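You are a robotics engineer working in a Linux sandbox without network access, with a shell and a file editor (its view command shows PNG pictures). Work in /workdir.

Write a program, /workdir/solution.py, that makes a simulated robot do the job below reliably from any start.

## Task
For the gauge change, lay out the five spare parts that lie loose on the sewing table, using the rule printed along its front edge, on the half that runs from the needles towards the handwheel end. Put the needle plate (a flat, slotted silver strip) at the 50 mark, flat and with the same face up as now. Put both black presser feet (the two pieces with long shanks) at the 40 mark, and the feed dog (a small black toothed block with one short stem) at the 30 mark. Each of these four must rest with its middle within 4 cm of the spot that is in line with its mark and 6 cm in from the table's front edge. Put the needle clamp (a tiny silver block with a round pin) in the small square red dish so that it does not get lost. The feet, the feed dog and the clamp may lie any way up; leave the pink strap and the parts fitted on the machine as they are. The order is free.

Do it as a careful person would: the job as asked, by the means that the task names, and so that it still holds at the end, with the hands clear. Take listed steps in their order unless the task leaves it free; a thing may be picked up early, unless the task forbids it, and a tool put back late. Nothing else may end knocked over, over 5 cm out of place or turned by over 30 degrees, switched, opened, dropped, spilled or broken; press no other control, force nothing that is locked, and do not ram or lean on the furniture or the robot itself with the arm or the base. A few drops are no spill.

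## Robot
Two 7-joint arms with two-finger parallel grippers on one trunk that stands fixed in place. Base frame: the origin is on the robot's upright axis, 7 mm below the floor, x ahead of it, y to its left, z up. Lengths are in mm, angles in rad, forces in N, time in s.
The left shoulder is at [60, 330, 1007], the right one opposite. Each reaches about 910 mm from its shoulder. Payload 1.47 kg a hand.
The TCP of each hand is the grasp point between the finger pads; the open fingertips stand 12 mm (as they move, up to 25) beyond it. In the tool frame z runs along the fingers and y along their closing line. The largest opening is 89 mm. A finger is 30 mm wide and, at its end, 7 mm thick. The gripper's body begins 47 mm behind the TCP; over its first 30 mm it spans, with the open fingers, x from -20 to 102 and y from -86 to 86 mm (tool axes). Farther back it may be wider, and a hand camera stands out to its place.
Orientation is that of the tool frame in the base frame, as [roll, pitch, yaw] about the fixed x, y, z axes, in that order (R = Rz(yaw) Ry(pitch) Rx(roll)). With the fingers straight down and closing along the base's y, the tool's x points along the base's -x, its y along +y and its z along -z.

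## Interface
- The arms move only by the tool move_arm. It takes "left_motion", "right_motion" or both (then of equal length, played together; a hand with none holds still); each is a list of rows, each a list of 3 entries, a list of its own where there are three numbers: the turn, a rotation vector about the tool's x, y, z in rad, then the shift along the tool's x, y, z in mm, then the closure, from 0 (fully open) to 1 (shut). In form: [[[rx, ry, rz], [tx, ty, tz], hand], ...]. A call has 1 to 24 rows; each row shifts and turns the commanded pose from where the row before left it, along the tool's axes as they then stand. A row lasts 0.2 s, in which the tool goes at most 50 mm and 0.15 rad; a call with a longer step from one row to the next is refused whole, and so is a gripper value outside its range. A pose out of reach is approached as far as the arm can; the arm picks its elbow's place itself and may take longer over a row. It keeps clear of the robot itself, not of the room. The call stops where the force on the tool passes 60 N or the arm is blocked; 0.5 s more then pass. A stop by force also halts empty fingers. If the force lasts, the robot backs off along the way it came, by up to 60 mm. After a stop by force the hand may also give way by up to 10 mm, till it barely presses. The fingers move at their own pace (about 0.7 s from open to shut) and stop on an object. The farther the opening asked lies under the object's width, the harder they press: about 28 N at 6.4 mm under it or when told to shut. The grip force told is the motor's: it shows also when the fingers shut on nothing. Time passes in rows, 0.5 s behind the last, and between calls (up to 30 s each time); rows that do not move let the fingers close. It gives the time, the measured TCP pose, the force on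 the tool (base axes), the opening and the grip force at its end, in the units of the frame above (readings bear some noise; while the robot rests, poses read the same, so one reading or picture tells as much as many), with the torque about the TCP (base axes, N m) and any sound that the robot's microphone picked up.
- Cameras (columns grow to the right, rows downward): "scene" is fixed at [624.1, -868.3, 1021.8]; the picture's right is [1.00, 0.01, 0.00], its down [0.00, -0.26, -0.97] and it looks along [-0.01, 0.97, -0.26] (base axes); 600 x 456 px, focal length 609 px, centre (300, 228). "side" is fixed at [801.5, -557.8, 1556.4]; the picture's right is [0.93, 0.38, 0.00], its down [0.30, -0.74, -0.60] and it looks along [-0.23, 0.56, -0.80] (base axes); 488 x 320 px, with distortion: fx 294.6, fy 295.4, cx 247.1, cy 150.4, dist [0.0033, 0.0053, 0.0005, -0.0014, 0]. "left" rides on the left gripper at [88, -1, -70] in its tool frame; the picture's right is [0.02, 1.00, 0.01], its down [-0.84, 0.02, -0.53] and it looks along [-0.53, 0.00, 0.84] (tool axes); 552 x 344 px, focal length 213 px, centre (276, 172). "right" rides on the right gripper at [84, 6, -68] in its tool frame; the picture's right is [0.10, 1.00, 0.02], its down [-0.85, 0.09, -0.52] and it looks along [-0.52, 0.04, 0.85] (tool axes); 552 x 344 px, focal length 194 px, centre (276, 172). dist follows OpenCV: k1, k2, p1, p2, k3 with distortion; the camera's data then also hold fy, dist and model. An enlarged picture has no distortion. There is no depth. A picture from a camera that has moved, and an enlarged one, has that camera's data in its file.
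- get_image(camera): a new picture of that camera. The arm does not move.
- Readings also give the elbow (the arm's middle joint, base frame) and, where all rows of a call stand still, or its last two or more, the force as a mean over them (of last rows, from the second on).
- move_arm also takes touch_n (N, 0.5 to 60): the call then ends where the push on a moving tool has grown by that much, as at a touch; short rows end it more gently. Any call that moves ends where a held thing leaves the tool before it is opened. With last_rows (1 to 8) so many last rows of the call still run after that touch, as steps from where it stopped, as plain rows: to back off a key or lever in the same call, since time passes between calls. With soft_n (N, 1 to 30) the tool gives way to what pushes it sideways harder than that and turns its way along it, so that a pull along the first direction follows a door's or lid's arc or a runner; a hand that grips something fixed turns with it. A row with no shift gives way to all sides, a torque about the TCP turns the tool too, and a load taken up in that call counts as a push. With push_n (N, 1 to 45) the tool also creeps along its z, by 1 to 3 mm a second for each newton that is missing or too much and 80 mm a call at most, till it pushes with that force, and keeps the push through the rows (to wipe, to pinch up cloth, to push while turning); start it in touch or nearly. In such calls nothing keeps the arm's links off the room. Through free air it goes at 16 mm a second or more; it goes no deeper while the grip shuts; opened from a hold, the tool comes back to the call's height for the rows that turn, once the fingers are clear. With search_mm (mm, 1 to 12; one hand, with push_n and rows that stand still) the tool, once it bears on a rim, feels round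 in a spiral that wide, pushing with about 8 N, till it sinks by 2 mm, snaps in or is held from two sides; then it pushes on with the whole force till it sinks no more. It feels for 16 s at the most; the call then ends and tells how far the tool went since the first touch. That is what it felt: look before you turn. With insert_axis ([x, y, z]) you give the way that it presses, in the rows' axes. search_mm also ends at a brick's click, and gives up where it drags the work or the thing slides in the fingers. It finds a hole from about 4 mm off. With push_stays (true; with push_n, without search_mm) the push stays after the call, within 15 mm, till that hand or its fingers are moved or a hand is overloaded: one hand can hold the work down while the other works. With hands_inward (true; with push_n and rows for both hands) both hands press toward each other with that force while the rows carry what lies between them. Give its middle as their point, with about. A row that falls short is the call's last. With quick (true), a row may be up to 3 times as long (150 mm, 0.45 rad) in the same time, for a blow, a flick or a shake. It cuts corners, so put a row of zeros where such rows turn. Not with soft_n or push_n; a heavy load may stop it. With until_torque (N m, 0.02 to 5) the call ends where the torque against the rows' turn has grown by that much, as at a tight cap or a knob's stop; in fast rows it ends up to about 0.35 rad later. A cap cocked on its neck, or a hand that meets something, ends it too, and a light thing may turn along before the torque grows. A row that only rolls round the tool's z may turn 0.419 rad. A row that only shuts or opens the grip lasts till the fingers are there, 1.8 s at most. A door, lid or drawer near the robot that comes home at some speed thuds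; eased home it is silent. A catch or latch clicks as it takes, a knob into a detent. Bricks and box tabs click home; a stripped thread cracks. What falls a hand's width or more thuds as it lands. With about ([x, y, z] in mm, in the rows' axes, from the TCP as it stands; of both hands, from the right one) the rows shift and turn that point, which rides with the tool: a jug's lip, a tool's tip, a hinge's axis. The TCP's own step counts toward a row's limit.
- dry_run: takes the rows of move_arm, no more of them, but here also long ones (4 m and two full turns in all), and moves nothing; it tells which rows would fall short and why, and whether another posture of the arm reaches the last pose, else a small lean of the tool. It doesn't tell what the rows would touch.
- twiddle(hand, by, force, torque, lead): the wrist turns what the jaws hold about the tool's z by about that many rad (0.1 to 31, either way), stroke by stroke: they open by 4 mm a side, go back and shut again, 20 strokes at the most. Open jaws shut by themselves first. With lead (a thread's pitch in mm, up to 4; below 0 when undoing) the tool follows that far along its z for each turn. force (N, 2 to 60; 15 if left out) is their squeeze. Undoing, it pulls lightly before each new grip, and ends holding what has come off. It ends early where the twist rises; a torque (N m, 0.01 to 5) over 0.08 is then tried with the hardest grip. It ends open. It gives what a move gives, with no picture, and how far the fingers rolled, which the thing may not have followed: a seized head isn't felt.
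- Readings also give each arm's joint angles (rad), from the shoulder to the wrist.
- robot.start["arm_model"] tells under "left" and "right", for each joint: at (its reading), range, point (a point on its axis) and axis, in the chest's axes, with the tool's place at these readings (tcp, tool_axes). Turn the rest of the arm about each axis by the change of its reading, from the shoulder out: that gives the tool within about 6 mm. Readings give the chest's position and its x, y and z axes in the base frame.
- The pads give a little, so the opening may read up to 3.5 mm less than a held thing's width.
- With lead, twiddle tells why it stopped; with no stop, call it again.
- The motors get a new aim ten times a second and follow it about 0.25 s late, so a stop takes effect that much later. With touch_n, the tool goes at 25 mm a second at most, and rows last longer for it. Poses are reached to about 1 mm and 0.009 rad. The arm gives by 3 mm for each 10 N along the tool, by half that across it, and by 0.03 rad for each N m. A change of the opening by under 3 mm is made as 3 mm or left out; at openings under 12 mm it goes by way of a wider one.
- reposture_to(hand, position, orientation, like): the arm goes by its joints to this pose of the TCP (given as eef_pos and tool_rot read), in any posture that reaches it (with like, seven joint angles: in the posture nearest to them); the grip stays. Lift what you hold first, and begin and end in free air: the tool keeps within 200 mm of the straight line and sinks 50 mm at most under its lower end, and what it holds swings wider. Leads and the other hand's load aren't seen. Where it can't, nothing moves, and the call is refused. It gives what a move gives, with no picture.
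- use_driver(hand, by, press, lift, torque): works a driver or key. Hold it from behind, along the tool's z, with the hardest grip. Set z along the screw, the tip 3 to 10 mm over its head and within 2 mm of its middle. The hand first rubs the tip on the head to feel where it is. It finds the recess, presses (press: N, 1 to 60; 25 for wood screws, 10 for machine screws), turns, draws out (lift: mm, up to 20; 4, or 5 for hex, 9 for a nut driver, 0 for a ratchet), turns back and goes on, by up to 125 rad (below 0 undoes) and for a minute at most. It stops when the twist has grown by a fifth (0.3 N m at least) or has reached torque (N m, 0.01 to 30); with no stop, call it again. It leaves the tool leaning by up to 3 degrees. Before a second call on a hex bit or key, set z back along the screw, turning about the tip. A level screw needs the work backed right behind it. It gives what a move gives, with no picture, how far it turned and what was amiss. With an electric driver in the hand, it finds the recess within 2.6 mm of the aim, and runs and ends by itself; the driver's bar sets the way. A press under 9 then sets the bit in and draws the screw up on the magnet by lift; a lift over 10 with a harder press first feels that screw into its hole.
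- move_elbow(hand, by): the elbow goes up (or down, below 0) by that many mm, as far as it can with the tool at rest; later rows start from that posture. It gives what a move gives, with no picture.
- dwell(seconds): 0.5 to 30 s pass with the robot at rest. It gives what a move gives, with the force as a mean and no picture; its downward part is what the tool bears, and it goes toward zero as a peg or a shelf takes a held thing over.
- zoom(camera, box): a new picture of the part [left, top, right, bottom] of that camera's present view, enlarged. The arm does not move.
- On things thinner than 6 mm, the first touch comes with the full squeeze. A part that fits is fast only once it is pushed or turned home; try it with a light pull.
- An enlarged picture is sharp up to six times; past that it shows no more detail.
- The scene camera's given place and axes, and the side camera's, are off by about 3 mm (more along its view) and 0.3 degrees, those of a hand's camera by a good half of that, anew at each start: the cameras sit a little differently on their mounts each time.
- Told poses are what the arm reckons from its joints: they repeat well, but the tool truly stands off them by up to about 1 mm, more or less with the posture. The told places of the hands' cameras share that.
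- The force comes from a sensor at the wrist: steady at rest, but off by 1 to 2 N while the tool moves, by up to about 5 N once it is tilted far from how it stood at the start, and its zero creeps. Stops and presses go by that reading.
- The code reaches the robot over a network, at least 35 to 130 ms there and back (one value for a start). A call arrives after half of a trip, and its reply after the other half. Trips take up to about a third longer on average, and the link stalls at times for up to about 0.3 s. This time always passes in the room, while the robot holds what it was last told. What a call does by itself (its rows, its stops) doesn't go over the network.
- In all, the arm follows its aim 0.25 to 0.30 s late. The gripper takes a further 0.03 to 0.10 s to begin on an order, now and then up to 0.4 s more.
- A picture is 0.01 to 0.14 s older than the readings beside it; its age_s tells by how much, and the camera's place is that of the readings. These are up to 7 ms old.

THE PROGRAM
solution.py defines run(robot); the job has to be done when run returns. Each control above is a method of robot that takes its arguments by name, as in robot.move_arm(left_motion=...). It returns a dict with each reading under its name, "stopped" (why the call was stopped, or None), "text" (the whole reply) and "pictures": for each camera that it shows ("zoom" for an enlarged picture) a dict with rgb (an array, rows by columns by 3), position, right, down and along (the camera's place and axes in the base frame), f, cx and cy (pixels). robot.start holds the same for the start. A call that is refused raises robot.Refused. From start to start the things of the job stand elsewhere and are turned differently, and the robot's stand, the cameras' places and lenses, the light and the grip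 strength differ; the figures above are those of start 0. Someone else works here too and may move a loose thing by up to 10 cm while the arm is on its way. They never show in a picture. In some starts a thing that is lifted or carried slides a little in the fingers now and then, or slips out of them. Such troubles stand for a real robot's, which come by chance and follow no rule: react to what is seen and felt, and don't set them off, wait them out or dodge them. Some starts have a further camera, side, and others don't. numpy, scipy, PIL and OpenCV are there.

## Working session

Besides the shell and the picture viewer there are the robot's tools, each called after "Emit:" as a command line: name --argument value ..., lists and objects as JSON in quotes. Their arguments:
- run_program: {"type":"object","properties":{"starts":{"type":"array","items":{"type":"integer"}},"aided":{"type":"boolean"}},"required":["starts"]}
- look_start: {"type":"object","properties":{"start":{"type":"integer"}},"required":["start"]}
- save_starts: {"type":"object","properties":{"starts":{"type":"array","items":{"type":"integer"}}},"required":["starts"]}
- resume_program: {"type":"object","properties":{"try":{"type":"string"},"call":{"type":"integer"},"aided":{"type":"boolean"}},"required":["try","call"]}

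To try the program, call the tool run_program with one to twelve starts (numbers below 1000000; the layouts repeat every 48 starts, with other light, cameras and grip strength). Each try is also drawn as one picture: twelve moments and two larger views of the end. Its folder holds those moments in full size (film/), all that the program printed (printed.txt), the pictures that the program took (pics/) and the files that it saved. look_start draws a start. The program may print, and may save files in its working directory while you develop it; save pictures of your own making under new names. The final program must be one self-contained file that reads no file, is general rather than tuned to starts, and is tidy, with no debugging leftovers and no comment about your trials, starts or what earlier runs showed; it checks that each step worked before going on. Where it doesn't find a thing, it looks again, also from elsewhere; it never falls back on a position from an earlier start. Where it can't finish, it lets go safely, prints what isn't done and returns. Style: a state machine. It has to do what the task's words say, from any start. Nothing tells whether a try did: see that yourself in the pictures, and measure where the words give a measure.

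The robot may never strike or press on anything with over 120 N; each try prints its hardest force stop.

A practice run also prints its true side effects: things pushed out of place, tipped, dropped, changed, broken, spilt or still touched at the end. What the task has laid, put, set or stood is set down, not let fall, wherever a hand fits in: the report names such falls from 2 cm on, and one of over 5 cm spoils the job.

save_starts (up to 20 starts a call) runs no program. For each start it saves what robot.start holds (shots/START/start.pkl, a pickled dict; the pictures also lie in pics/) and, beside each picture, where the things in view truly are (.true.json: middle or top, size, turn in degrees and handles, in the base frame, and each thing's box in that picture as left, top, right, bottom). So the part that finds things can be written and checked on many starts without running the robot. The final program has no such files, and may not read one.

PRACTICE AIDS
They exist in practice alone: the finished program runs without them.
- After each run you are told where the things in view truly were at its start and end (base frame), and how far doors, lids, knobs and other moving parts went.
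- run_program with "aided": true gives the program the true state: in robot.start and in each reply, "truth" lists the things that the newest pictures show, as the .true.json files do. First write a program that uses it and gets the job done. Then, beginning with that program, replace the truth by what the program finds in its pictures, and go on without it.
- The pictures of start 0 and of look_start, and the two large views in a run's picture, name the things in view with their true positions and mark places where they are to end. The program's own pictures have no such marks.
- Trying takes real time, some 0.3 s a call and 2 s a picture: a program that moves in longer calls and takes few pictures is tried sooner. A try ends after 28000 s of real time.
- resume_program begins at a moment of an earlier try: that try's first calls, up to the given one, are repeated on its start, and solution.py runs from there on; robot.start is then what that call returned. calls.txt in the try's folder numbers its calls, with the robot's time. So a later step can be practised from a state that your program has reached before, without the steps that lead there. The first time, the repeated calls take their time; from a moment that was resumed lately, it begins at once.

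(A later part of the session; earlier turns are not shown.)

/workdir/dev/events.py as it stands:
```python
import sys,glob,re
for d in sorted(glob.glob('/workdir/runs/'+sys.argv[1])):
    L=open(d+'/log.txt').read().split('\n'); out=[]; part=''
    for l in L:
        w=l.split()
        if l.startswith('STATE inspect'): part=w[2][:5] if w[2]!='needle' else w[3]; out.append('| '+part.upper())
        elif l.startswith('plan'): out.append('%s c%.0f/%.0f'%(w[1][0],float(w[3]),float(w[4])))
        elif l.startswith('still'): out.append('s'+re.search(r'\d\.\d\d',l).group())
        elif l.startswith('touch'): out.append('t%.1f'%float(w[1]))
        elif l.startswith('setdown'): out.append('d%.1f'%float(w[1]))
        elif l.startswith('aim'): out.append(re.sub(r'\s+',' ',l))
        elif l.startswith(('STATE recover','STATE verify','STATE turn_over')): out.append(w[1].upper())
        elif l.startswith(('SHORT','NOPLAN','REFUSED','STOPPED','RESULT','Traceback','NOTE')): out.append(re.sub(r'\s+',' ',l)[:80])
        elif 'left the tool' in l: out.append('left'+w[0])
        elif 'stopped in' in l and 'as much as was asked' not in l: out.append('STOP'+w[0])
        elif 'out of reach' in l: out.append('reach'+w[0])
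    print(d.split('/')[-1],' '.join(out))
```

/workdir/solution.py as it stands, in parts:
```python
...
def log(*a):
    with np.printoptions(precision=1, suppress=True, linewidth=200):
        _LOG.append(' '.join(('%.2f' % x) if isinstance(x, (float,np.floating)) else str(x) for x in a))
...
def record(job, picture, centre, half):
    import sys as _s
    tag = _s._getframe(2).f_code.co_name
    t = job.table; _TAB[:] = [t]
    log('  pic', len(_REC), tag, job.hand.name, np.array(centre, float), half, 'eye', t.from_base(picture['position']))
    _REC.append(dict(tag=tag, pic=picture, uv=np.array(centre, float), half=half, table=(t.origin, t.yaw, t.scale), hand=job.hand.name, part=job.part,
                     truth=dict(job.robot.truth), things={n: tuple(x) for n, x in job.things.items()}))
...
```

Emit:
run_program --starts '[7008,7010,7012,7013,7015,7017,7018,7019,7021,7024]' --aided true

```text
start 7008: the program ran to its end; ended at 338 s after 161 calls; force stops 0; side effects: none; picture: runs/024_start7008/film.png
truly, at the start (base frame, mm): three eighths needle plate middle [712.0, -92.0, 726.0], turned 81.0 degrees; 50 cm mark of the table rule top [689.0, -346.0, 724.0], turned -93.0 degrees; three eighths outer presser foot middle [748.0, -18.0, 732.0], turned -91.0 degrees; 40 cm mark of the table rule top [694.0, -252.0, 724.0], turned -93.0 degrees; three eighths inner presser foot middle [728.0, -16.0, 739.0], turned -95.0 degrees; three eighths feed dog middle [723.0, 52.0, 728.0], turned -86.0 degrees; 30 cm mark of the table rule top [699.0, -158.0, 724.0], turned -93.0 degrees; three eighths needle clamp middle [754.0, 81.0, 727.0], turned -27.0 degrees; screw dish top [730.0, 410.0, 728.0], turned -49.0 degrees; reverse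 lever middle [792.0, -244.0, 789.0], turned to -0.0 degrees (shut 0.0, open 24.0); stitch length dial middle [781.0, -155.0, 772.0], turned to 0.0 degrees (shut -192.0, open 135.0); bobbin winder lever middle [836.0, -218.0, 938.0], turned to 0.0 degrees (shut 0.0, open 25.0); winder spindle middle [841.0, -193.0, 936.0], turned to 0.0 degrees (shut 0.0, open 360.0); handwheel middle [836.0, -289.0, 875.0], turned to 0.0 degrees (shut 0.0, open 360.0); three eighths presser foot sole middle [724.0, -15.0, 737.0], turned to 27.0 degrees (shut -4.0, open 27.0); thread take-up link middle [818.0, 96.0, 901.0], turned to 0.0 degrees (shut 0.0, open 52.0)
truly, at the end (base frame, mm): three eighths needle plate middle [690.0, -347.0, 726.0], turned 71.0 degrees; 50 cm mark of the table rule top [689.0, -346.0, 724.0], turned -93.0 degrees; three eighths outer presser foot middle [698.0, -269.0, 732.0], turned -81.0 degrees; 40 cm mark of the table rule top [694.0, -252.0, 724.0], turned -93.0 degrees; three eighths inner presser foot middle [696.0, -229.0, 732.0], turned -171.0 degrees; three eighths feed dog middle [701.0, -156.0, 728.0], turned -100.0 degrees; 30 cm mark of the table rule top [699.0, -158.0, 724.0], turned -93.0 degrees; three eighths needle clamp middle [729.0, 411.0, 731.0], turned 8.0 degrees; screw dish top [730.0, 410.0, 728.0], turned -49.0 degrees; screw dish middle [730.0, 410.0, 731.0], turned -49.0 degrees; three eighths presser foot sole middle [674.0, -271.0, 737.0], turned to 27.0 degrees (shut -4.0, open 27.0); power switch middle [825.0, -471.0, 761.0], turned to -13.0 degrees (shut -13.0, open 13.0)
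truly, parts that move: reverse lever turns from 0 (shut) to 24 (open) degrees: -0 at the start, -0 to -0 on the way, -0 at the end; stitch length dial turns from -192 (shut) to 135 (open) degrees: 0 at the start, 0 to 0 on the way, 0 at the end; bobbin winder lever turns from 0 (shut) to 25 (open) degrees: 0 at the start, 0 to 0 on the way, 0 at the end; winder spindle turns from 0 (shut) to 360 (open) degrees: 0 at the start, 0 to 0 on the way, 0 at the end; handwheel turns from 0 (shut) to 360 (open) degrees: 0 at the start, 0 to 0 on the way, 0 at the end; three eighths presser foot sole turns from -4 (shut) to 27 (open) degrees: 27 at the start, 27 to 27 on the way, 27 at the end; thread take-up link turns from 0 (shut) to 52 (open) degrees: 0 at the start, 0 to 0 on the way, 0 at the end; power switch turns from -13 (shut) to 13 (open) degrees: -13 at the start, -13 to -13 on the way, -13 at the end
All five parts are laid out.

start 7010: the program ran to its end; ended at 342 s after 160 calls; force stops 0; side effects: none; picture: runs/024_start7010/film.png
truly, at the start (base frame, mm): three eighths needle plate middle [618.0, -86.0, 726.0], turned 171.0 degrees; 50 cm mark of the table rule top [651.0, -356.0, 725.0], turned -92.0 degrees; three eighths outer presser foot middle [702.0, -21.0, 733.0], turned -90.0 degrees; 40 cm mark of the table rule top [653.0, -260.0, 725.0], turned -92.0 degrees; three eighths inner presser foot middle [682.0, -19.0, 739.0], turned -93.0 degrees; three eighths feed dog middle [676.0, 49.0, 729.0], turned -85.0 degrees; 30 cm mark of the table rule top [656.0, -164.0, 725.0], turned -92.0 degrees; three eighths needle clamp middle [706.0, 80.0, 728.0], turned -26.0 degrees; screw dish top [838.0, 355.0, 729.0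], turned 77.0 degrees; thread take-up link middle [771.0, 96.0, 905.0], turned to 0.0 degrees (shut 0.0, open 52.0); left tension knob middle [753.0, 144.0, 832.0], turned to 0.0 degrees (shut -120.0, open 120.0); right tension knob middle [752.0, 110.0, 840.0], turned to 0.0 degrees (shut -120.0, open 120.0); bobbin winder lever middle [797.0, -222.0, 942.0], turned to 0.0 degrees (shut 0.0, open 25.0); stitch key middle [759.0, 63.0, 854.0], slid to -0.0 (shut 0.0, open 3.0); lamp key middle [758.0, 43.0, 854.0], slid to -0.0 (shut 0.0, open 3.0); winder spindle middle [801.0, -197.0, 940.0], turned to 0.0 degrees (shut 0.0, open 360.0)
truly, at the end (base frame, mm): three eighths needle plate middle [653.0, -356.0, 726.0], turned 171.0 degrees; 50 cm mark of the table rule top [651.0, -356.0, 725.0], turned -92.0 degrees; three eighths outer presser foot middle [658.0, -280.0, 733.0], turned -91.0 degrees; 40 cm mark of the table rule top [653.0, -260.0, 725.0], turned -92.0 degrees; three eighths inner presser foot middle [656.0, -238.0, 732.0], turned 171.0 degrees; three eighths feed dog middle [657.0, -163.0, 729.0], turned -110.0 degrees; 30 cm mark of the table rule top [656.0, -164.0, 725.0], turned -92.0 degrees; three eighths needle clamp middle [841.0, 361.0, 732.0], turned 8.0 degrees; screw dish top [839.0, 355.0, 729.0], turned 77.0 degrees; three eighths presser foot sole middle [634.0, -278.0, 738.0], turned to 26.6 degrees (shut -4.0, open 27.0); power switch middle [792.0, -479.0, 762.0], turned to -13.0 degrees (shut -13.0, open 13.0); speed knob middle [789.0, -417.0, 748.0], turned to 0.0 degrees (shut -70.0, open 70.0); handwheel middle [798.0, -294.0, 878.0], turned to 0.0 degrees (shut 0.0, open 360.0); reverse lever middle [753.0, -250.0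, 791.0], turned to -0.0 degrees (shut 0.0, open 24.0); bobbin winder lever middle [797.0, -222.0, 942.0], turned to 0.0 degrees (shut 0.0, open 25.0)
truly, parts that move: thread take-up link turns from 0 (shut) to 52 (open) degrees: 0 at the start, 0 to 0 on the way, 0 at the end; left tension knob turns from -120 (shut) to 120 (open) degrees: 0 at the start, 0 to 0 on the way, 0 at the end; right tension knob turns from -120 (shut) to 120 (open) degrees: 0 at the start, 0 to 0 on the way, 0 at the end; bobbin winder lever turns from 0 (shut) to 25 (open) degrees: 0 at the start, 0 to 0 on the way, 0 at the end; stitch key slides from 0 (shut) to 3 (open) mm: -0 at the start, -0 to -0 on the way, -0 at the end; lamp key slides from 0 (shut) to 3 (open) mm: -0 at the start, -0 to -0 on the way, -0 at the end; winder spindle turns from 0 (shut) to 360 (open) degrees: 0 at the start, 0 to 0 on the way, 0 at the end; handwheel turns from 0 (shut) to 360 (open) degrees: 0 at the start, 0 to 0 on the way, 0 at the end
All five parts are laid out.

start 7012: the program ran to its end; ended at 341 s after 162 calls; force stops 0; side effects: none; picture: runs/024_start7012/film.png
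truly, at the start (base frame, mm): three eighths needle plate middle [658.0, -113.0, 728.0], turned -116.0 degrees; 50 cm mark of the table rule top [652.0, -401.0, 727.0], turned -94.0 degrees; three eighths outer presser foot middle [715.0, -70.0, 735.0], turned -92.0 degrees; 40 cm mark of the table rule top [658.0, -306.0, 727.0], turned -94.0 degrees; three eighths inner presser foot middle [696.0, -68.0, 741.0], turned -95.0 degrees; three eighths feed dog middle [691.0, 1.0, 731.0], turned -87.0 degrees; 30 cm mark of the table rule top [664.0, -211.0, 727.0], turned -94.0 degrees; three eighths needle clamp middle [723.0, 30.0, 730.0], turned -28.0 degrees; screw dish top [726.0, 416.0, 730.0], turned -29.0 degrees; bobbin winder lever middle [802.0, -273.0, 943.0], turned to 0.0 degrees (shut 0.0, open 25.0); winder spindle middle [807.0, -249.0, 941.0], turned to 0.0 degrees (shut 0.0, open 360.0); left tension knob middle [771.0, 92.0, 834.0], turned to 0.0 degrees (shut -120.0, open 120.0); right tension knob middle [769.0, 58.0, 841.0], turned to 0.0 degrees (shut -120.0, open 120.0); stitch length dial middle [747.0, -210.0, 775.0], turned to 0.0 degrees (shut -192.0, open 135.0); reverse lever middle [757.0, -300.0, 792.0], turned to -0.0 degrees (shut 0.0, open 24.0); stitch key middle [775.0, 11.0, 855.0], slid to -0.0 (shut 0.0, open 3.0)
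truly, at the end (base frame, mm): three eighths needle plate middle [653.0, -401.0, 728.0], turned -127.0 degrees; 50 cm mark of the table rule top [652.0, -401.0, 727.0], turned -94.0 degrees; three eighths outer presser foot middle [662.0, -325.0, 735.0], turned -92.0 degrees; 40 cm mark of the table rule top [658.0, -306.0, 727.0], turned -94.0 degrees; three eighths inner presser foot middle [659.0, -285.0, 734.0], turned 169.0 degrees; three eighths feed dog middle [665.0, -209.0, 731.0], turned -103.0 degrees; 30 cm mark of the table rule top [664.0, -211.0, 727.0], turned -94.0 degrees; three eighths needle clamp middle [726.0, 421.0, 734.0], turned 18.0 degrees; screw dish top [726.0, 416.0, 730.0], turned -29.0 degrees; three eighths presser foot sole middle [638.0, -322.0, 740.0], turned to 26.9 degrees (shut -4.0, open 27.0); screw dish middle [726.0, 416.0, 733.0], turned -29.0 degrees; handwheel middle [801.0, -346.0, 880.0], turned to 0.0 degrees (shut 0.0, open 360.0); reverse lever middle [757.0, -300.0, 792.0], turned to -0.0 degrees (shut 0.0, open 24.0); power switch middle [788.0, -529.0, 764.0], turned to -13.0 degrees (shut -13.0, open 13.0); speed knob middle [787.0, -468.0, 750.0], turned to 0.0 degrees (shut -70.0, open 70.0); bobbin winder lever middle [802.0, -273.0, 943.0], turned to 0.0 degrees (shut 0.0, open 25.0)
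truly, parts that move: bobbin winder lever turns from 0 (shut) to 25 (open) degrees: 0 at the start, 0 to 0 on the way, 0 at the end; winder spindle turns from 0 (shut) to 360 (open) degrees: 0 at the start, 0 to 0 on the way, 0 at the end; left tension knob turns from -120 (shut) to 120 (open) degrees: 0 at the start, 0 to 0 on the way, 0 at the end; right tension knob turns from -120 (shut) to 120 (open) degrees: 0 at the start, 0 to 0 on the way, 0 at the end; stitch length dial turns from -192 (shut) to 135 (open) degrees: 0 at the start, 0 to 0 on the way, 0 at the end; reverse lever turns from 0 (shut) to 24 (open) degrees: -0 at the start, -0 to -0 on the way, -0 at the end; stitch key slides from 0 (shut) to 3 (open) mm: -0 at the start, -0 to -0 on the way, -0 at the end; handwheel turns from 0 (shut) to 360 (open) degrees: 0 at the start, 0 to 0 on the way, 0 at the end
All five parts are laid out.

start 7013: the program ran to its end; ended at 305 s after 146 calls; force stops 0; side effects: none; picture: runs/024_start7013/film.png
truly, at the start (base frame, mm): three eighths needle plate middle [689.0, 14.0, 714.0], turned -117.0 degrees; 50 cm mark of the table rule top [759.0, -279.0, 713.0], turned -83.0 degrees; three eighths outer presser foot middle [761.0, 56.0, 720.0], turned -82.0 degrees; 40 cm mark of the table rule top [748.0, -185.0, 713.0], turned -83.0 degrees; three eighths inner presser foot middle [742.0, 54.0, 728.0], turned -85.0 degrees; three eighths feed dog middle [725.0, 120.0, 717.0], turned -76.0 degrees; 30 cm mark of the table rule top [737.0, -91.0, 713.0], turned -83.0 degrees; three eighths needle clamp middle [750.0, 155.0, 716.0], turned -17.0 degrees; screw dish top [835.0, 388.0, 716.0], turned -22.0 degrees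; reverse lever middle [844.0, -161.0, 778.0], turned to -0.0 degrees (shut 0.0, open 24.0); stitch length dial middle [818.0, -75.0, 761.0], turned to 0.0 degrees (shut -192.0, open 135.0); bobbin winder lever middle [883.0, -127.0, 928.0], turned to 0.0 degrees (shut 0.0, open 25.0); handwheel middle [895.0, -198.0, 864.0], turned to 0.0 degrees (shut 0.0, open 360.0); winder spindle middle [883.0, -102.0, 926.0], turned to 0.0 degrees (shut 0.0, open 360.0); three eighths presser foot sole middle [737.0, 54.0, 726.0], turned to 27.0 degrees (shut -4.0, open 27.0); thread take-up link middle [811.0, 180.0, 891.0], turned to 0.0 degrees (shut 0.0, open 52.0)
truly, at the end (base frame, mm): three eighths needle plate middle [761.0, -280.0, 714.0], turned -138.0 degrees; 50 cm mark of the table rule top [759.0, -279.0, 713.0], turned -83.0 degrees; three eighths outer presser foot middle [756.0, -203.0, 720.0], turned -82.0 degrees; 40 cm mark of the table rule top [748.0, -185.0, 713.0], turned -83.0 degrees; three eighths inner presser foot middle [747.0, -163.0, 721.0], turned -164.0 degrees; three eighths feed dog middle [725.0, -82.0, 717.0], turned -111.0 degrees; 30 cm mark of the table rule top [737.0, -91.0, 713.0], turned -83.0 degrees; three eighths needle clamp middle [835.0, 385.0, 720.0], turned 2.0 degrees; screw dish top [836.0, 385.0, 717.0], turned -22.0 degrees
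truly, parts that move: reverse lever turns from 0 (shut) to 24 (open) degrees: -0 at the start, -0 to -0 on the way, -0 at the end; stitch length dial turns from -192 (shut) to 135 (open) degrees: 0 at the start, 0 to 0 on the way, 0 at the end; bobbin winder lever turns from 0 (shut) to 25 (open) degrees: 0 at the start, 0 to 0 on the way, 0 at the end; handwheel turns from 0 (shut) to 360 (open) degrees: 0 at the start, 0 to 0 on the way, 0 at the end; winder spindle turns from 0 (shut) to 360 (open) degrees: 0 at the start, 0 to 0 on the way, 0 at the end; three eighths presser foot sole turns from -4 (shut) to 27 (open) degrees: 27 at the start, 26.3 to 27 on the way, 26.4 at the end; thread take-up link turns from 0 (shut) to 52 (open) degrees: 0 at the start, 0 to 0 on the way, 0 at the end; speed knob turns from -70 (shut) to 70 (open) degrees: 0 at the start, 0 to 0 on the way, 0 at the end
All five parts are laid out.

start 7015: the program ran to its end; ended at 354 s after 161 calls; force stops 0; side effects: none; picture: runs/024_start7015/film.png
truly, at the start (base frame, mm): three eighths needle plate middle [641.0, -45.0, 823.0], turned -163.0 degrees; 50 cm mark of the table rule top [677.0, -347.0, 821.0], turned -84.0 degrees; three eighths outer presser foot middle [686.0, 35.0, 830.0], turned -83.0 degrees; 40 cm mark of the table rule top [666.0, -239.0, 821.0], turned -84.0 degrees; three eighths inner presser foot middle [664.0, 33.0, 838.0], turned -86.0 degrees; three eighths feed dog middle [646.0, 109.0, 826.0], turned -77.0 degrees; 30 cm mark of the table rule top [655.0, -132.0, 821.0], turned -84.0 degrees; three eighths needle clamp middle [676.0, 147.0, 825.0], turned -18.0 degrees; screw dish top [595.0, 578.0, 825.0],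 turned -74.0 degrees; right tension knob middle [722.0, 187.0, 951.0], turned to 0.0 degrees (shut -120.0, open 120.0); left tension knob middle [718.0, 226.0, 942.0], turned to 0.0 degrees (shut -120.0, open 120.0); stitch key middle [737.0, 137.0, 966.0], slid to -0.0 (shut 0.0, open 3.0); thread take-up link middle [745.0, 175.0, 1023.0], turned to 0.0 degrees (shut 0.0, open 52.0); lamp key middle [739.0, 114.0, 966.0], slid to -0.0 (shut 0.0, open 3.0); three eighths presser foot sole middle [659.0, 33.0, 836.0], turned to 27.0 degrees (shut -4.0, open 27.0); denim strap middle [625.0, 212.0, 725.0], its own corners [[374.0, 267.0, 512.0], [361.0, 191.0, 512.0], [958.0, 191.0, 823.0], [953.0, 268.0, 823.0]], 75% lying open
truly, at the end (base frame, mm): three eighths needle plate middle [679.0, -347.0, 823.0], turned -162.0 degrees; 50 cm mark of the table rule top [677.0, -347.0, 821.0], turned -84.0 degrees; three eighths outer presser foot middle [675.0, -255.0, 830.0], turned -84.0 degrees; 40 cm mark of the table rule top [666.0, -239.0, 821.0], turned -84.0 degrees; three eighths inner presser foot middle [665.0, -212.0, 830.0], turned 176.0 degrees; three eighths feed dog middle [656.0, -130.0, 826.0], turned -102.0 degrees; 30 cm mark of the table rule top [655.0, -132.0, 821.0], turned -84.0 degrees; three eighths needle clamp middle [595.0, 579.0, 829.0], turned -17.0 degrees; screw dish top [595.0, 578.0, 825.0], turned -74.0 degrees; screw dish middle [595.0, 578.0, 828.0], turned -74.0 degrees; three eighths presser foot sole middle [648.0, -256.0, 836.0], turned to 26.5 degrees (shut -4.0, open 27.0); left tension knob middle [718.0, 226.0, 942.0], turned to 0.0 degrees (shut -120.0, open 120.0); right tension knob middle [722.0, 187.0, 951.0], turned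 to 0.0 degrees (shut -120.0, open 120.0)
truly, parts that move: right tension knob turns from -120 (shut) to 120 (open) degrees: 0 at the start, 0 to 0 on the way, 0 at the end; left tension knob turns from -120 (shut) to 120 (open) degrees: 0 at the start, 0 to 0 on the way, 0 at the end; stitch key slides from 0 (shut) to 3 (open) mm: -0 at the start, -0 to -0 on the way, -0 at the end; thread take-up link turns from 0 (shut) to 52 (open) degrees: 0 at the start, 0 to 0 on the way, 0 at the end; lamp key slides from 0 (shut) to 3 (open) mm: -0 at the start, -0 to -0 on the way, -0 at the end; three eighths presser foot sole turns from -4 (shut) to 27 (open) degrees: 27 at the start, 26.4 to 27 on the way, 26.5 at the end; stitch length dial turns from -192 (shut) to 135 (open) degrees: 0 at the start, 0 to 0 on the way, 0 at the end; reverse lever turns from 0 (shut) to 24 (open) degrees: -0 at the start, -0 to -0 on the way, -0 at the end
All five parts are laid out.

start 7017: the program ran to its end; ended at 310 s after 145 calls; force stops 0; side effects: none; picture: runs/024_start7017/film.png
truly, at the start (base frame, mm): three eighths needle plate middle [701.0, 24.0, 704.0], turned 62.0 degrees; 50 cm mark of the table rule top [726.0, -224.0, 702.0], turned -85.0 degrees; three eighths outer presser foot middle [741.0, 101.0, 710.0], turned -84.0 degrees; 40 cm mark of the table rule top [719.0, -132.0, 702.0], turned -85.0 degrees; three eighths inner presser foot middle [721.0, 101.0, 717.0], turned -87.0 degrees; three eighths feed dog middle [708.0, 166.0, 706.0], turned -79.0 degrees; 30 cm mark of the table rule top [711.0, -40.0, 702.0], turned -85.0 degrees; three eighths needle clamp middle [734.0, 198.0, 706.0], turned -19.0 degrees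; screw dish top [742.0, 551.0, 706.0], turned -121.0 degrees; bobbin winder lever middle [852.0, -81.0, 911.0], turned to 0.0 degrees (shut 0.0, open 25.0); handwheel middle [861.0, -150.0, 850.0], turned to 0.0 degrees (shut 0.0, open 360.0); reverse lever middle [813.0, -112.0, 766.0], turned to -0.0 degrees (shut 0.0, open 24.0); stitch length dial middle [791.0, -27.0, 749.0], turned to 0.0 degrees (shut -192.0, open 135.0); three eighths presser foot sole middle [717.0, 101.0, 715.0], turned to 27.0 degrees (shut -4.0, open 27.0); lamp key middle [788.0, 168.0, 826.0], slid to -0.0 (shut 0.0, open 3.0); stitch key middle [786.0, 188.0, 826.0], slid to -0.0 (shut 0.0, open 3.0)
truly, at the end (base frame, mm): three eighths needle plate middle [728.0, -223.0, 704.0], turned 62.0 degrees; 50 cm mark of the table rule top [726.0, -224.0, 702.0], turned -85.0 degrees; three eighths outer presser foot middle [726.0, -152.0, 710.0], turned -97.0 degrees; 40 cm mark of the table rule top [719.0, -132.0, 702.0], turned -85.0 degrees; three eighths inner presser foot middle [718.0, -107.0, 710.0], turned -23.0 degrees; three eighths feed dog middle [710.0, -38.0, 706.0], turned -84.0 degrees; 30 cm mark of the table rule top [711.0, -40.0, 702.0], turned -85.0 degrees; three eighths needle clamp middle [742.0, 548.0, 709.0], turned 9.0 degrees; screw dish top [743.0, 550.0, 706.0], turned -121.0 degrees; screw dish middle [743.0, 550.0, 709.0], turned -121.0 degrees; left tension knob middle [772.0, 264.0, 806.0], turned to 0.0 degrees (shut -120.0, open 120.0); right tension knob middle [774.0, 231.0, 813.0], turned to 0.0 degrees (shut -120.0, open 120.0)
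truly, parts that move: bobbin winder lever turns from 0 (shut) to 25 (open) degrees: 0 at the start, 0 to 0 on the way, 0 at the end; handwheel turns from 0 (shut) to 360 (open) degrees: 0 at the start, 0 to 0 on the way, 0 at the end; reverse lever turns from 0 (shut) to 24 (open) degrees: -0 at the start, -0 to -0 on the way, -0 at the end; stitch length dial turns from -192 (shut) to 135 (open) degrees: 0 at the start, 0 to 0 on the way, 0 at the end; three eighths presser foot sole turns from -4 (shut) to 27 (open) degrees: 27 at the start, 26.7 to 27 on the way, 26.7 at the end; lamp key slides from 0 (shut) to 3 (open) mm: -0 at the start, -0 to -0 on the way, -0 at the end; stitch key slides from 0 (shut) to 3 (open) mm: -0 at the start, -0 to -0 on the way, -0 at the end; left tension knob turns from -120 (shut) to 120 (open) degrees: 0 at the start, 0 to 0 on the way, 0 at the end
All five parts are laid out.

start 7018: the program ran to its end; ended at 306 s after 145 calls; force stops 0; side effects: none; picture: runs/024_start7018/film.png
truly, at the start (base frame, mm): three eighths needle plate middle [661.0, -96.0, 714.0], turned -165.0 degrees; 50 cm mark of the table rule top [673.0, -335.0, 712.0], turned -93.0 degrees; three eighths outer presser foot middle [729.0, -10.0, 720.0], turned -91.0 degrees; 40 cm mark of the table rule top [678.0, -242.0, 712.0], turned -93.0 degrees; three eighths inner presser foot middle [710.0, -9.0, 726.0], turned -94.0 degrees; three eighths feed dog middle [705.0, 58.0, 716.0], turned -86.0 degrees; 30 cm mark of the table rule top [682.0, -149.0, 712.0], turned -93.0 degrees; three eighths needle clamp middle [734.0, 87.0, 715.0], turned -27.0 degrees; screw dish top [747.0, 292.0, 716.0], turned -27.0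 degrees; bobbin winder lever middle [818.0, -207.0, 924.0], turned to 0.0 degrees (shut 0.0, open 25.0); handwheel middle [818.0, -278.0, 861.0], turned to 0.0 degrees (shut 0.0, open 360.0); winder spindle middle [822.0, -183.0, 922.0], turned to 0.0 degrees (shut 0.0, open 360.0); reverse lever middle [774.0, -234.0, 776.0], turned to -0.0 degrees (shut 0.0, open 24.0); stitch length dial middle [763.0, -146.0, 760.0], turned to 0.0 degrees (shut -192.0, open 135.0); speed knob middle [806.0, -397.0, 735.0], turned to 0.0 degrees (shut -70.0, open 70.0); power switch middle [808.0, -458.0, 749.0], turned to -13.0 degrees (shut -13.0, open 13.0)
truly, at the end (base frame, mm): three eighths needle plate middle [674.0, -336.0, 714.0], turned -165.0 degrees; 50 cm mark of the table rule top [673.0, -335.0, 712.0], turned -93.0 degrees; three eighths outer presser foot middle [681.0, -261.0, 720.0], turned -82.0 degrees; 40 cm mark of the table rule top [678.0, -242.0, 712.0], turned -93.0 degrees; three eighths inner presser foot middle [679.0, -220.0, 720.0], turned -162.0 degrees; three eighths feed dog middle [684.0, -147.0, 716.0], turned -121.0 degrees; 30 cm mark of the table rule top [682.0, -149.0, 712.0], turned -93.0 degrees; three eighths needle clamp middle [746.0, 290.0, 719.0], turned -18.0 degrees; screw dish top [747.0, 292.0, 716.0], turned -27.0 degrees; three eighths presser foot sole middle [658.0, -263.0, 725.0], turned to 26.8 degrees (shut -4.0, open 27.0); power switch middle [808.0, -458.0, 749.0], turned to -13.0 degrees (shut -13.0, open 13.0); screw dish middle [747.0, 292.0, 719.0], turned -27.0 degrees; speed knob middle [806.0, -397.0, 735.0], turned to 0.0 degrees (shut -70.0, open 70.0); handwheel middle [818.0, -278.0, 861.0], turned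 to 0.0 degrees (shut 0.0, open 360.0)
truly, parts that move: bobbin winder lever turns from 0 (shut) to 25 (open) degrees: 0 at the start, 0 to 0 on the way, 0 at the end; handwheel turns from 0 (shut) to 360 (open) degrees: 0 at the start, 0 to 0 on the way, 0 at the end; winder spindle turns from 0 (shut) to 360 (open) degrees: 0 at the start, 0 to 0 on the way, 0 at the end; reverse lever turns from 0 (shut) to 24 (open) degrees: -0 at the start, -0 to -0 on the way, -0 at the end; stitch length dial turns from -192 (shut) to 135 (open) degrees: 0 at the start, 0 to 0 on the way, 0 at the end; speed knob turns from -70 (shut) to 70 (open) degrees: 0 at the start, 0 to 0 on the way, 0 at the end; power switch turns from -13 (shut) to 13 (open) degrees: -13 at the start, -13 to -13 on the way, -13 at the end; three eighths presser foot sole turns from -4 (shut) to 27 (open) degrees: 27 at the start, 26.8 to 27 on the way, 26.8 at the end
All five parts are laid out.

start 7019: the program ran to its end; ended at 312 s after 148 calls; force stops 0; side effects: none; picture: runs/024_start7019/film.png
truly, at the start (base frame, mm): three eighths needle plate middle [697.0, -168.0, 788.0], turned 141.0 degrees; 50 cm mark of the table rule top [649.0, -445.0, 786.0], turned -93.0 degrees; three eighths outer presser foot middle [716.0, -85.0, 794.0], turned -92.0 degrees; 40 cm mark of the table rule top [655.0, -342.0, 786.0], turned -93.0 degrees; three eighths inner presser foot middle [695.0, -83.0, 802.0], turned -95.0 degrees; three eighths feed dog middle [690.0, -8.0, 790.0], turned -87.0 degrees; 30 cm mark of the table rule top [661.0, -238.0, 786.0], turned -93.0 degrees; three eighths needle clamp middle [723.0, 24.0, 790.0], turned -27.0 degrees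; screw dish top [810.0, 371.0, 790.0], turned -33.0 degrees; right tension knob middle [774.0, 54.0, 911.0], turned to 0.0 degrees (shut -120.0, open 120.0); left tension knob middle [776.0, 92.0, 902.0], turned to 0.0 degrees (shut -120.0, open 120.0); stitch key middle [780.0, 4.0, 925.0], slid to -0.0 (shut 0.0, open 3.0); lamp key middle [779.0, -18.0, 925.0], slid to -0.0 (shut 0.0, open 3.0); three eighths presser foot sole middle [690.0, -82.0, 800.0], turned to 27.0 degrees (shut -4.0, open 27.0); bobbin winder lever middle [812.0, -306.0, 1021.0], turned to 0.0 degrees (shut 0.0, open 25.0); quarter inch needle clamp middle [827.0, 64.0, 856.0], turned -93.0 degrees
truly, at the end (base frame, mm): three eighths needle plate middle [651.0, -446.0, 788.0], turned 141.0 degrees; 50 cm mark of the table rule top [649.0, -445.0, 786.0], turned -93.0 degrees; three eighths outer presser foot middle [661.0, -362.0, 794.0], turned -94.0 degrees; 40 cm mark of the table rule top [655.0, -342.0, 786.0], turned -93.0 degrees; three eighths inner presser foot middle [658.0, -320.0, 794.0], turned 167.0 degrees; three eighths feed dog middle [663.0, -237.0, 791.0], turned -102.0 degrees; 30 cm mark of the table rule top [661.0, -238.0, 786.0], turned -93.0 degrees; three eighths needle clamp middle [812.0, 370.0, 794.0], turned -26.0 degrees; screw dish top [810.0, 371.0, 790.0], turned -33.0 degrees; three eighths presser foot sole middle [635.0, -358.0, 800.0], turned to 27.0 degrees (shut -4.0, open 27.0); reverse lever middle [763.0, -335.0, 857.0], turned to -0.0 degrees (shut 0.0, open 24.0); handwheel middle [810.0, -384.0, 952.0], turned to 0.0 degrees (shut 0.0, open 360.0); bobbin winder lever middle [812.0, -306.0, 1021.0], turned to 0.0 degrees (shut 0.0, open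 25.0); speed knob middle [796.0, -517.0, 811.0], turned to 0.0 degrees (shut -70.0, open 70.0); power switch middle [797.0, -584.0, 827.0], turned to -13.0 degrees (shut -13.0, open 13.0); winder spindle middle [817.0, -279.0, 1019.0], turned to 0.0 degrees (shut 0.0, open 360.0)
truly, parts that move: right tension knob turns from -120 (shut) to 120 (open) degrees: 0 at the start, 0 to 0 on the way, 0 at the end; left tension knob turns from -120 (shut) to 120 (open) degrees: 0 at the start, 0 to 0 on the way, 0 at the end; stitch key slides from 0 (shut) to 3 (open) mm: -0 at the start, -0 to -0 on the way, -0 at the end; lamp key slides from 0 (shut) to 3 (open) mm: -0 at the start, -0 to -0 on the way, -0 at the end; three eighths presser foot sole turns from -4 (shut) to 27 (open) degrees: 27 at the start, 27 to 27 on the way, 27 at the end; bobbin winder lever turns from 0 (shut) to 25 (open) degrees: 0 at the start, 0 to 0 on the way, 0 at the end; winder spindle turns from 0 (shut) to 360 (open) degrees: 0 at the start, 0 to 0 on the way, 0 at the end; reverse lever turns from 0 (shut) to 24 (open) degrees: -0 at the start, -0 to -0 on the way, -0 at the end
All five parts are laid out.

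start 7021: the program ran to its end; ended at 324 s after 159 calls; force stops 0; side effects: none; picture: runs/024_start7021/film.png
truly, at the start (base frame, mm): three eighths needle plate middle [651.0, 40.0, 790.0], turned 162.0 degrees; 50 cm mark of the table rule top [726.0, -284.0, 788.0], turned -84.0 degrees; three eighths outer presser foot middle [735.0, 80.0, 796.0], turned -83.0 degrees; 40 cm mark of the table rule top [716.0, -182.0, 788.0], turned -84.0 degrees; three eighths inner presser foot middle [714.0, 79.0, 804.0], turned -86.0 degrees; three eighths feed dog middle [697.0, 151.0, 792.0], turned -77.0 degrees; 30 cm mark of the table rule top [706.0, -79.0, 788.0], turned -84.0 degrees; three eighths needle clamp middle [725.0, 188.0, 792.0], turned -18.0 degrees; screw dish top [719.0, 395.0, 792.0], turned -49.0 degrees; thread take-up link middle [792.0, 214.0, 981.0], turned to 0.0 degrees (shut 0.0, open 52.0); right tension knob middle [770.0, 226.0, 912.0], turned to 0.0 degrees (shut -120.0, open 120.0); left tension knob middle [766.0, 263.0, 904.0], turned to 0.0 degrees (shut -120.0, open 120.0); stitch key middle [784.0, 178.0, 927.0], slid to -0.0 (shut 0.0, open 3.0); lamp key middle [786.0, 156.0, 927.0], slid to -0.0 (shut 0.0, open 3.0); stitch length dial middle [794.0, -63.0, 840.0], turned to 0.0 degrees (shut -192.0, open 135.0); reverse lever middle [821.0, -157.0, 859.0], turned to -0.0 degrees (shut 0.0, open 24.0)
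truly, at the end (base frame, mm): three eighths needle plate middle [728.0, -285.0, 790.0], turned 162.0 degrees; 50 cm mark of the table rule top [726.0, -284.0, 788.0], turned -84.0 degrees; three eighths outer presser foot middle [725.0, -199.0, 796.0], turned -83.0 degrees; 40 cm mark of the table rule top [716.0, -182.0, 788.0], turned -84.0 degrees; three eighths inner presser foot middle [715.0, -160.0, 797.0], turned -172.0 degrees; three eighths feed dog middle [708.0, -78.0, 792.0], turned -112.0 degrees; 30 cm mark of the table rule top [706.0, -79.0, 788.0], turned -84.0 degrees; three eighths needle clamp middle [720.0, 395.0, 796.0], turned -19.0 degrees; screw dish top [719.0, 395.0, 792.0], turned -49.0 degrees; screw dish middle [719.0, 395.0, 795.0], turned -49.0 degrees; left tension knob middle [766.0, 263.0, 904.0], turned to 0.0 degrees (shut -120.0, open 120.0); right tension knob middle [770.0, 226.0, 912.0], turned to 0.0 degrees (shut -120.0, open 120.0); three eighths presser foot sole middle [699.0, -200.0, 802.0], turned to 26.9 degrees (shut -4.0, open 27.0)
truly, parts that move: thread take-up link turns from 0 (shut) to 52 (open) degrees: 0 at the start, 0 to 0 on the way, 0 at the end; right tension knob turns from -120 (shut) to 120 (open) degrees: 0 at the start, 0 to 0 on the way, 0 at the end; left tension knob turns from -120 (shut) to 120 (open) degrees: 0 at the start, 0 to 0 on the way, 0 at the end; stitch key slides from 0 (shut) to 3 (open) mm: -0 at the start, -0 to -0 on the way, -0 at the end; lamp key slides from 0 (shut) to 3 (open) mm: -0 at the start, -0 to -0 on the way, -0 at the end; stitch length dial turns from -192 (shut) to 135 (open) degrees: 0 at the start, 0 to 0 on the way, 0 at the end; reverse lever turns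 from 0 (shut) to 24 (open) degrees: -0 at the start, -0 to -0 on the way, -0 at the end; three eighths presser foot sole turns from -4 (shut) to 27 (open) degrees: 27 at the start, 26.7 to 27 on the way, 26.9 at the end
All five parts are laid out.

start 7024: the program ran to its end; ended at 310 s after 150 calls; force stops 0; side effects: none; picture: runs/024_start7024/film.png
truly, at the start (base frame, mm): three eighths needle plate middle [690.0, -19.0, 727.0], turned -49.0 degrees; 50 cm mark of the table rule top [730.0, -282.0, 726.0], turned -86.0 degrees; three eighths outer presser foot middle [748.0, 53.0, 733.0], turned -85.0 degrees; 40 cm mark of the table rule top [723.0, -187.0, 726.0], turned -86.0 degrees; three eighths inner presser foot middle [729.0, 52.0, 740.0], turned -88.0 degrees; three eighths feed dog middle [716.0, 119.0, 730.0], turned -79.0 degrees; 30 cm mark of the table rule top [717.0, -93.0, 726.0], turned -86.0 degrees; three eighths needle clamp middle [742.0, 152.0, 729.0], turned -20.0 degrees; screw dish top [688.0, 423.0, 730.0], turned -167.0 degrees; reverse lever middle [820.0, -168.0, 791.0], turned to -0.0 degrees (shut 0.0, open 24.0); bobbin winder lever middle [861.0, -136.0, 940.0], turned to 0.0 degrees (shut 0.0, open 25.0); handwheel middle [869.0, -207.0, 877.0], turned to 0.0 degrees (shut 0.0, open 360.0); winder spindle middle [862.0, -111.0, 938.0], turned to 0.0 degrees (shut 0.0, open 360.0); stitch length dial middle [799.0, -80.0, 774.0], turned to 0.0 degrees (shut -192.0, open 135.0); left tension knob middle [782.0, 220.0, 832.0], turned to 0.0 degrees (shut -120.0, open 120.0); right tension knob middle [785.0, 186.0, 839.0], turned to 0.0 degrees (shut -120.0, open 120.0)
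truly, at the end (base frame, mm): three eighths needle plate middle [733.0, -281.0, 727.0], turned -19.0 degrees; 50 cm mark of the table rule top [730.0, -282.0, 726.0], turned -86.0 degrees; three eighths outer presser foot middle [730.0, -202.0, 733.0], turned -83.0 degrees; 40 cm mark of the table rule top [723.0, -187.0, 726.0], turned -86.0 degrees; three eighths inner presser foot middle [723.0, -163.0, 733.0], turned 178.0 degrees; three eighths feed dog middle [712.0, -80.0, 730.0], turned -115.0 degrees; 30 cm mark of the table rule top [717.0, -93.0, 726.0], turned -86.0 degrees; three eighths needle clamp middle [686.0, 422.0, 733.0], turned 16.0 degrees; screw dish top [688.0, 422.0, 730.0], turned -167.0 degrees; screw dish middle [688.0, 422.0, 733.0], turned -167.0 degrees; three eighths presser foot sole middle [706.0, -203.0, 739.0], turned to 26.5 degrees (shut -4.0, open 27.0)
truly, parts that move: reverse lever turns from 0 (shut) to 24 (open) degrees: -0 at the start, -0 to -0 on the way, -0 at the end; bobbin winder lever turns from 0 (shut) to 25 (open) degrees: 0 at the start, 0 to 0 on the way, 0 at the end; handwheel turns from 0 (shut) to 360 (open) degrees: 0 at the start, 0 to 0 on the way, 0 at the end; winder spindle turns from 0 (shut) to 360 (open) degrees: 0 at the start, 0 to 0 on the way, 0 at the end; stitch length dial turns from -192 (shut) to 135 (open) degrees: 0 at the start, 0 to 0 on the way, 0 at the end; left tension knob turns from -120 (shut) to 120 (open) degrees: 0 at the start, 0 to 0 on the way, 0 at the end; right tension knob turns from -120 (shut) to 120 (open) degrees: 0 at the start, 0 to 0 on the way, 0 at the end; speed knob turns from -70 (shut) to 70 (open) degrees: 0 at the start, 0 to 0 on the way, 0 at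 the end
All five parts are laid out.
```

```bash
cd /workdir && python3 dev/events.py '024*' | cut -c1-520
```

```text
024_start7008 | PLATE r c0/0 s0.75 t0.6 d0.8 | OUTER r c1/1 s1.02 t1.4 left#54 d2.0 | INNER r c0/0 s0.97 t1.0 d5.3 | FEED r c2/2 s1.08 t1.9 d2.1 | CLAMP l c5/5 s0.50 t2.2 aim [0.4 2.7] d2.5 VERIFY RESULT OK plate 1 outer 17 inner 23 dog 3 clamp 1 calls 161
024_start7010 SHORT [ 2.1 0.8 -2.6] 0.22 [-0.1 0.2] | PLATE r c0/0 s0.77 t0.6 d0.4 | OUTER r c1/1 s0.91 t0.9 d1.5 | INNER r c0/0 s0.84 t0.6 d1.3 | FEED l c2/2 s1.08 t1.9 d1.4 | CLAMP l c5/5 s0.51 t1.8 aim [-0.1 2.4] d3.1 VERIFY RESULT OK plate 2 outer 21 inner 22 dog 1 clamp 6 calls 160
024_start7012 | PLATE r c0/0 s0.00 | PLATE r c0/0 s0.75 t-1.6 d-1.4 | OUTER r c1/1 s0.88 t-1.2 d0.3 | INNER r c0/0 s0.92 t-1.7 d-0.8 | FEED r c2/2 s1.07 t-0.3 d-0.2 | CLAMP l c7/7 s0.50 t1.2 aim [-3.4 2.1] d2.5 VERIFY RESULT OK plate 1 outer 19 inner 21 dog 2 clamp 5 calls 162
024_start7013 | PLATE r c1/1 s0.81 t-1.0 d-0.8 | OUTER s1.09 r c2/2 s1.26 t0.1 d0.7 s1.08 | INNER r c1/1 s0.98 t-0.6 d0.3 | FEED l c2/2 s1.02 t0.1 d-0.2 | CLAMP l c7/7 s0.53 t0.1 aim [-2.3 -0.5] d0.1 VERIFY RESULT OK plate 2 outer 20 inner 22 dog 15 clamp 1 calls 146
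024_start7015 SHORT [1.9 0.2 2.4] -0.25 [-0.1 -0.1] | PLATE r c0/0 s0.71 t0.4 d0.5 | OUTER r c1/1 s0.89 t0.8 d2.2 | INNER r c0/0 s0.90 t0.5 d0.9 | FEED l c1/1 s1.05 t1.7 d1.5 | CLAMP l c4/4 s0.47 t1.7 aim [-0.5 1.2] d1.8 VERIFY RESULT OK plate 2 outer 18 inner 27 dog 2 clamp 1 calls 161
024_start7017 | PLATE r c2/2 s0.74 t0.7 d0.9 | OUTER l c2/2 s1.21 t1.5 d2.2 | INNER r c2/2 s0.94 t1.2 d2.0 | FEED l c2/2 s0.86 t1.7 d1.7 | CLAMP l c9/9 s0.52 t1.6 aim [-2.6 -4.6] d1.2 VERIFY RESULT OK plate 2 outer 21 inner 25 dog 2 clamp 2 calls 145
024_start7018 | PLATE r c0/0 s0.64 t-0.5 d-0.7 | OUTER r c1/1 s1.01 t-0.4 d1.0 | INNER r c0/0 s0.56 t-0.3 d0.8 | FEED l c2/2 s1.04 t0.7 d0.5 | CLAMP l c6/6 s0.51 t1.0 aim [-2.6 -0.5] d0.7 VERIFY RESULT OK plate 1 outer 19 inner 22 dog 3 clamp 2 calls 145
024_start7019 | PLATE r c2/2 s0.85 t1.6 d1.8 | OUTER r c1/1 s0.93 t1.8 d2.9 | INNER r c0/0 s0.91 t1.5 d4.1 | FEED r c1/1 s1.00 t2.1 d2.9 | CLAMP l c8/8 s0.36 t3.7 aim [-5. 2.4] d3.7 VERIFY RESULT OK plate 2 outer 21 inner 22 dog 2 clamp 2 calls 148
024_start7021 | PLATE r c0/0 s0.80 t1.2 d1.8 | OUTER r c2/2 s1.21 t2.7 d4.4 | INNER r c1/1 s1.23 t2.4 d3.4 | FEED l c1/1 s1.06 t3.1 d3.1 | CLAMP l c5/5 s0.36 t3.0 aim [-2.7 2.5] d2.9 VERIFY SHORT [ 0.9 -2.2 -2.1] 0.05 [0. 0.4] RESULT OK plate 2 outer 19 inner 22 dog 2 clamp 1 calls 159
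024_start7024 | PLATE r c0/0 s0.72 t3.6 d3.8 | OUTER r c2/2 s1.22 t5.3 d6.0 | INNER r c1/1 s1.10 t4.6 d8.1 | FEED l c1/1 s0.97 t3.9 d5.0 | CLAMP l c5/5 s0.53 t4.1 aim [-0.3 4.3] d4.4 VERIFY RESULT OK plate 3 outer 17 inner 24 dog 14 clamp 2 calls 150
```

```bash
cd /workdir && python3 dev/final.py && python3 -c "import solution" && grep -c "log(\|record(" solution.py; grep -n "log(\|record(" solution.py; md5sum solution.py; cp solution.py dev/final_v2.py
```

```text
1290 lines; longest 123
2
536:    dy, dx = np.gradient(np.log(cv2.GaussianBlur(view.grey, (0, 0), 0.7) + 0.15))
584:    dots = sum(cv2.morphologyEx(np.log(cv2.blur(view.grey, (3, 3)) + 0.1), cv2.MORPH_BLACKHAT, disc(4))
d38d90de2627f63f599b0625087d467c  solution.py
```

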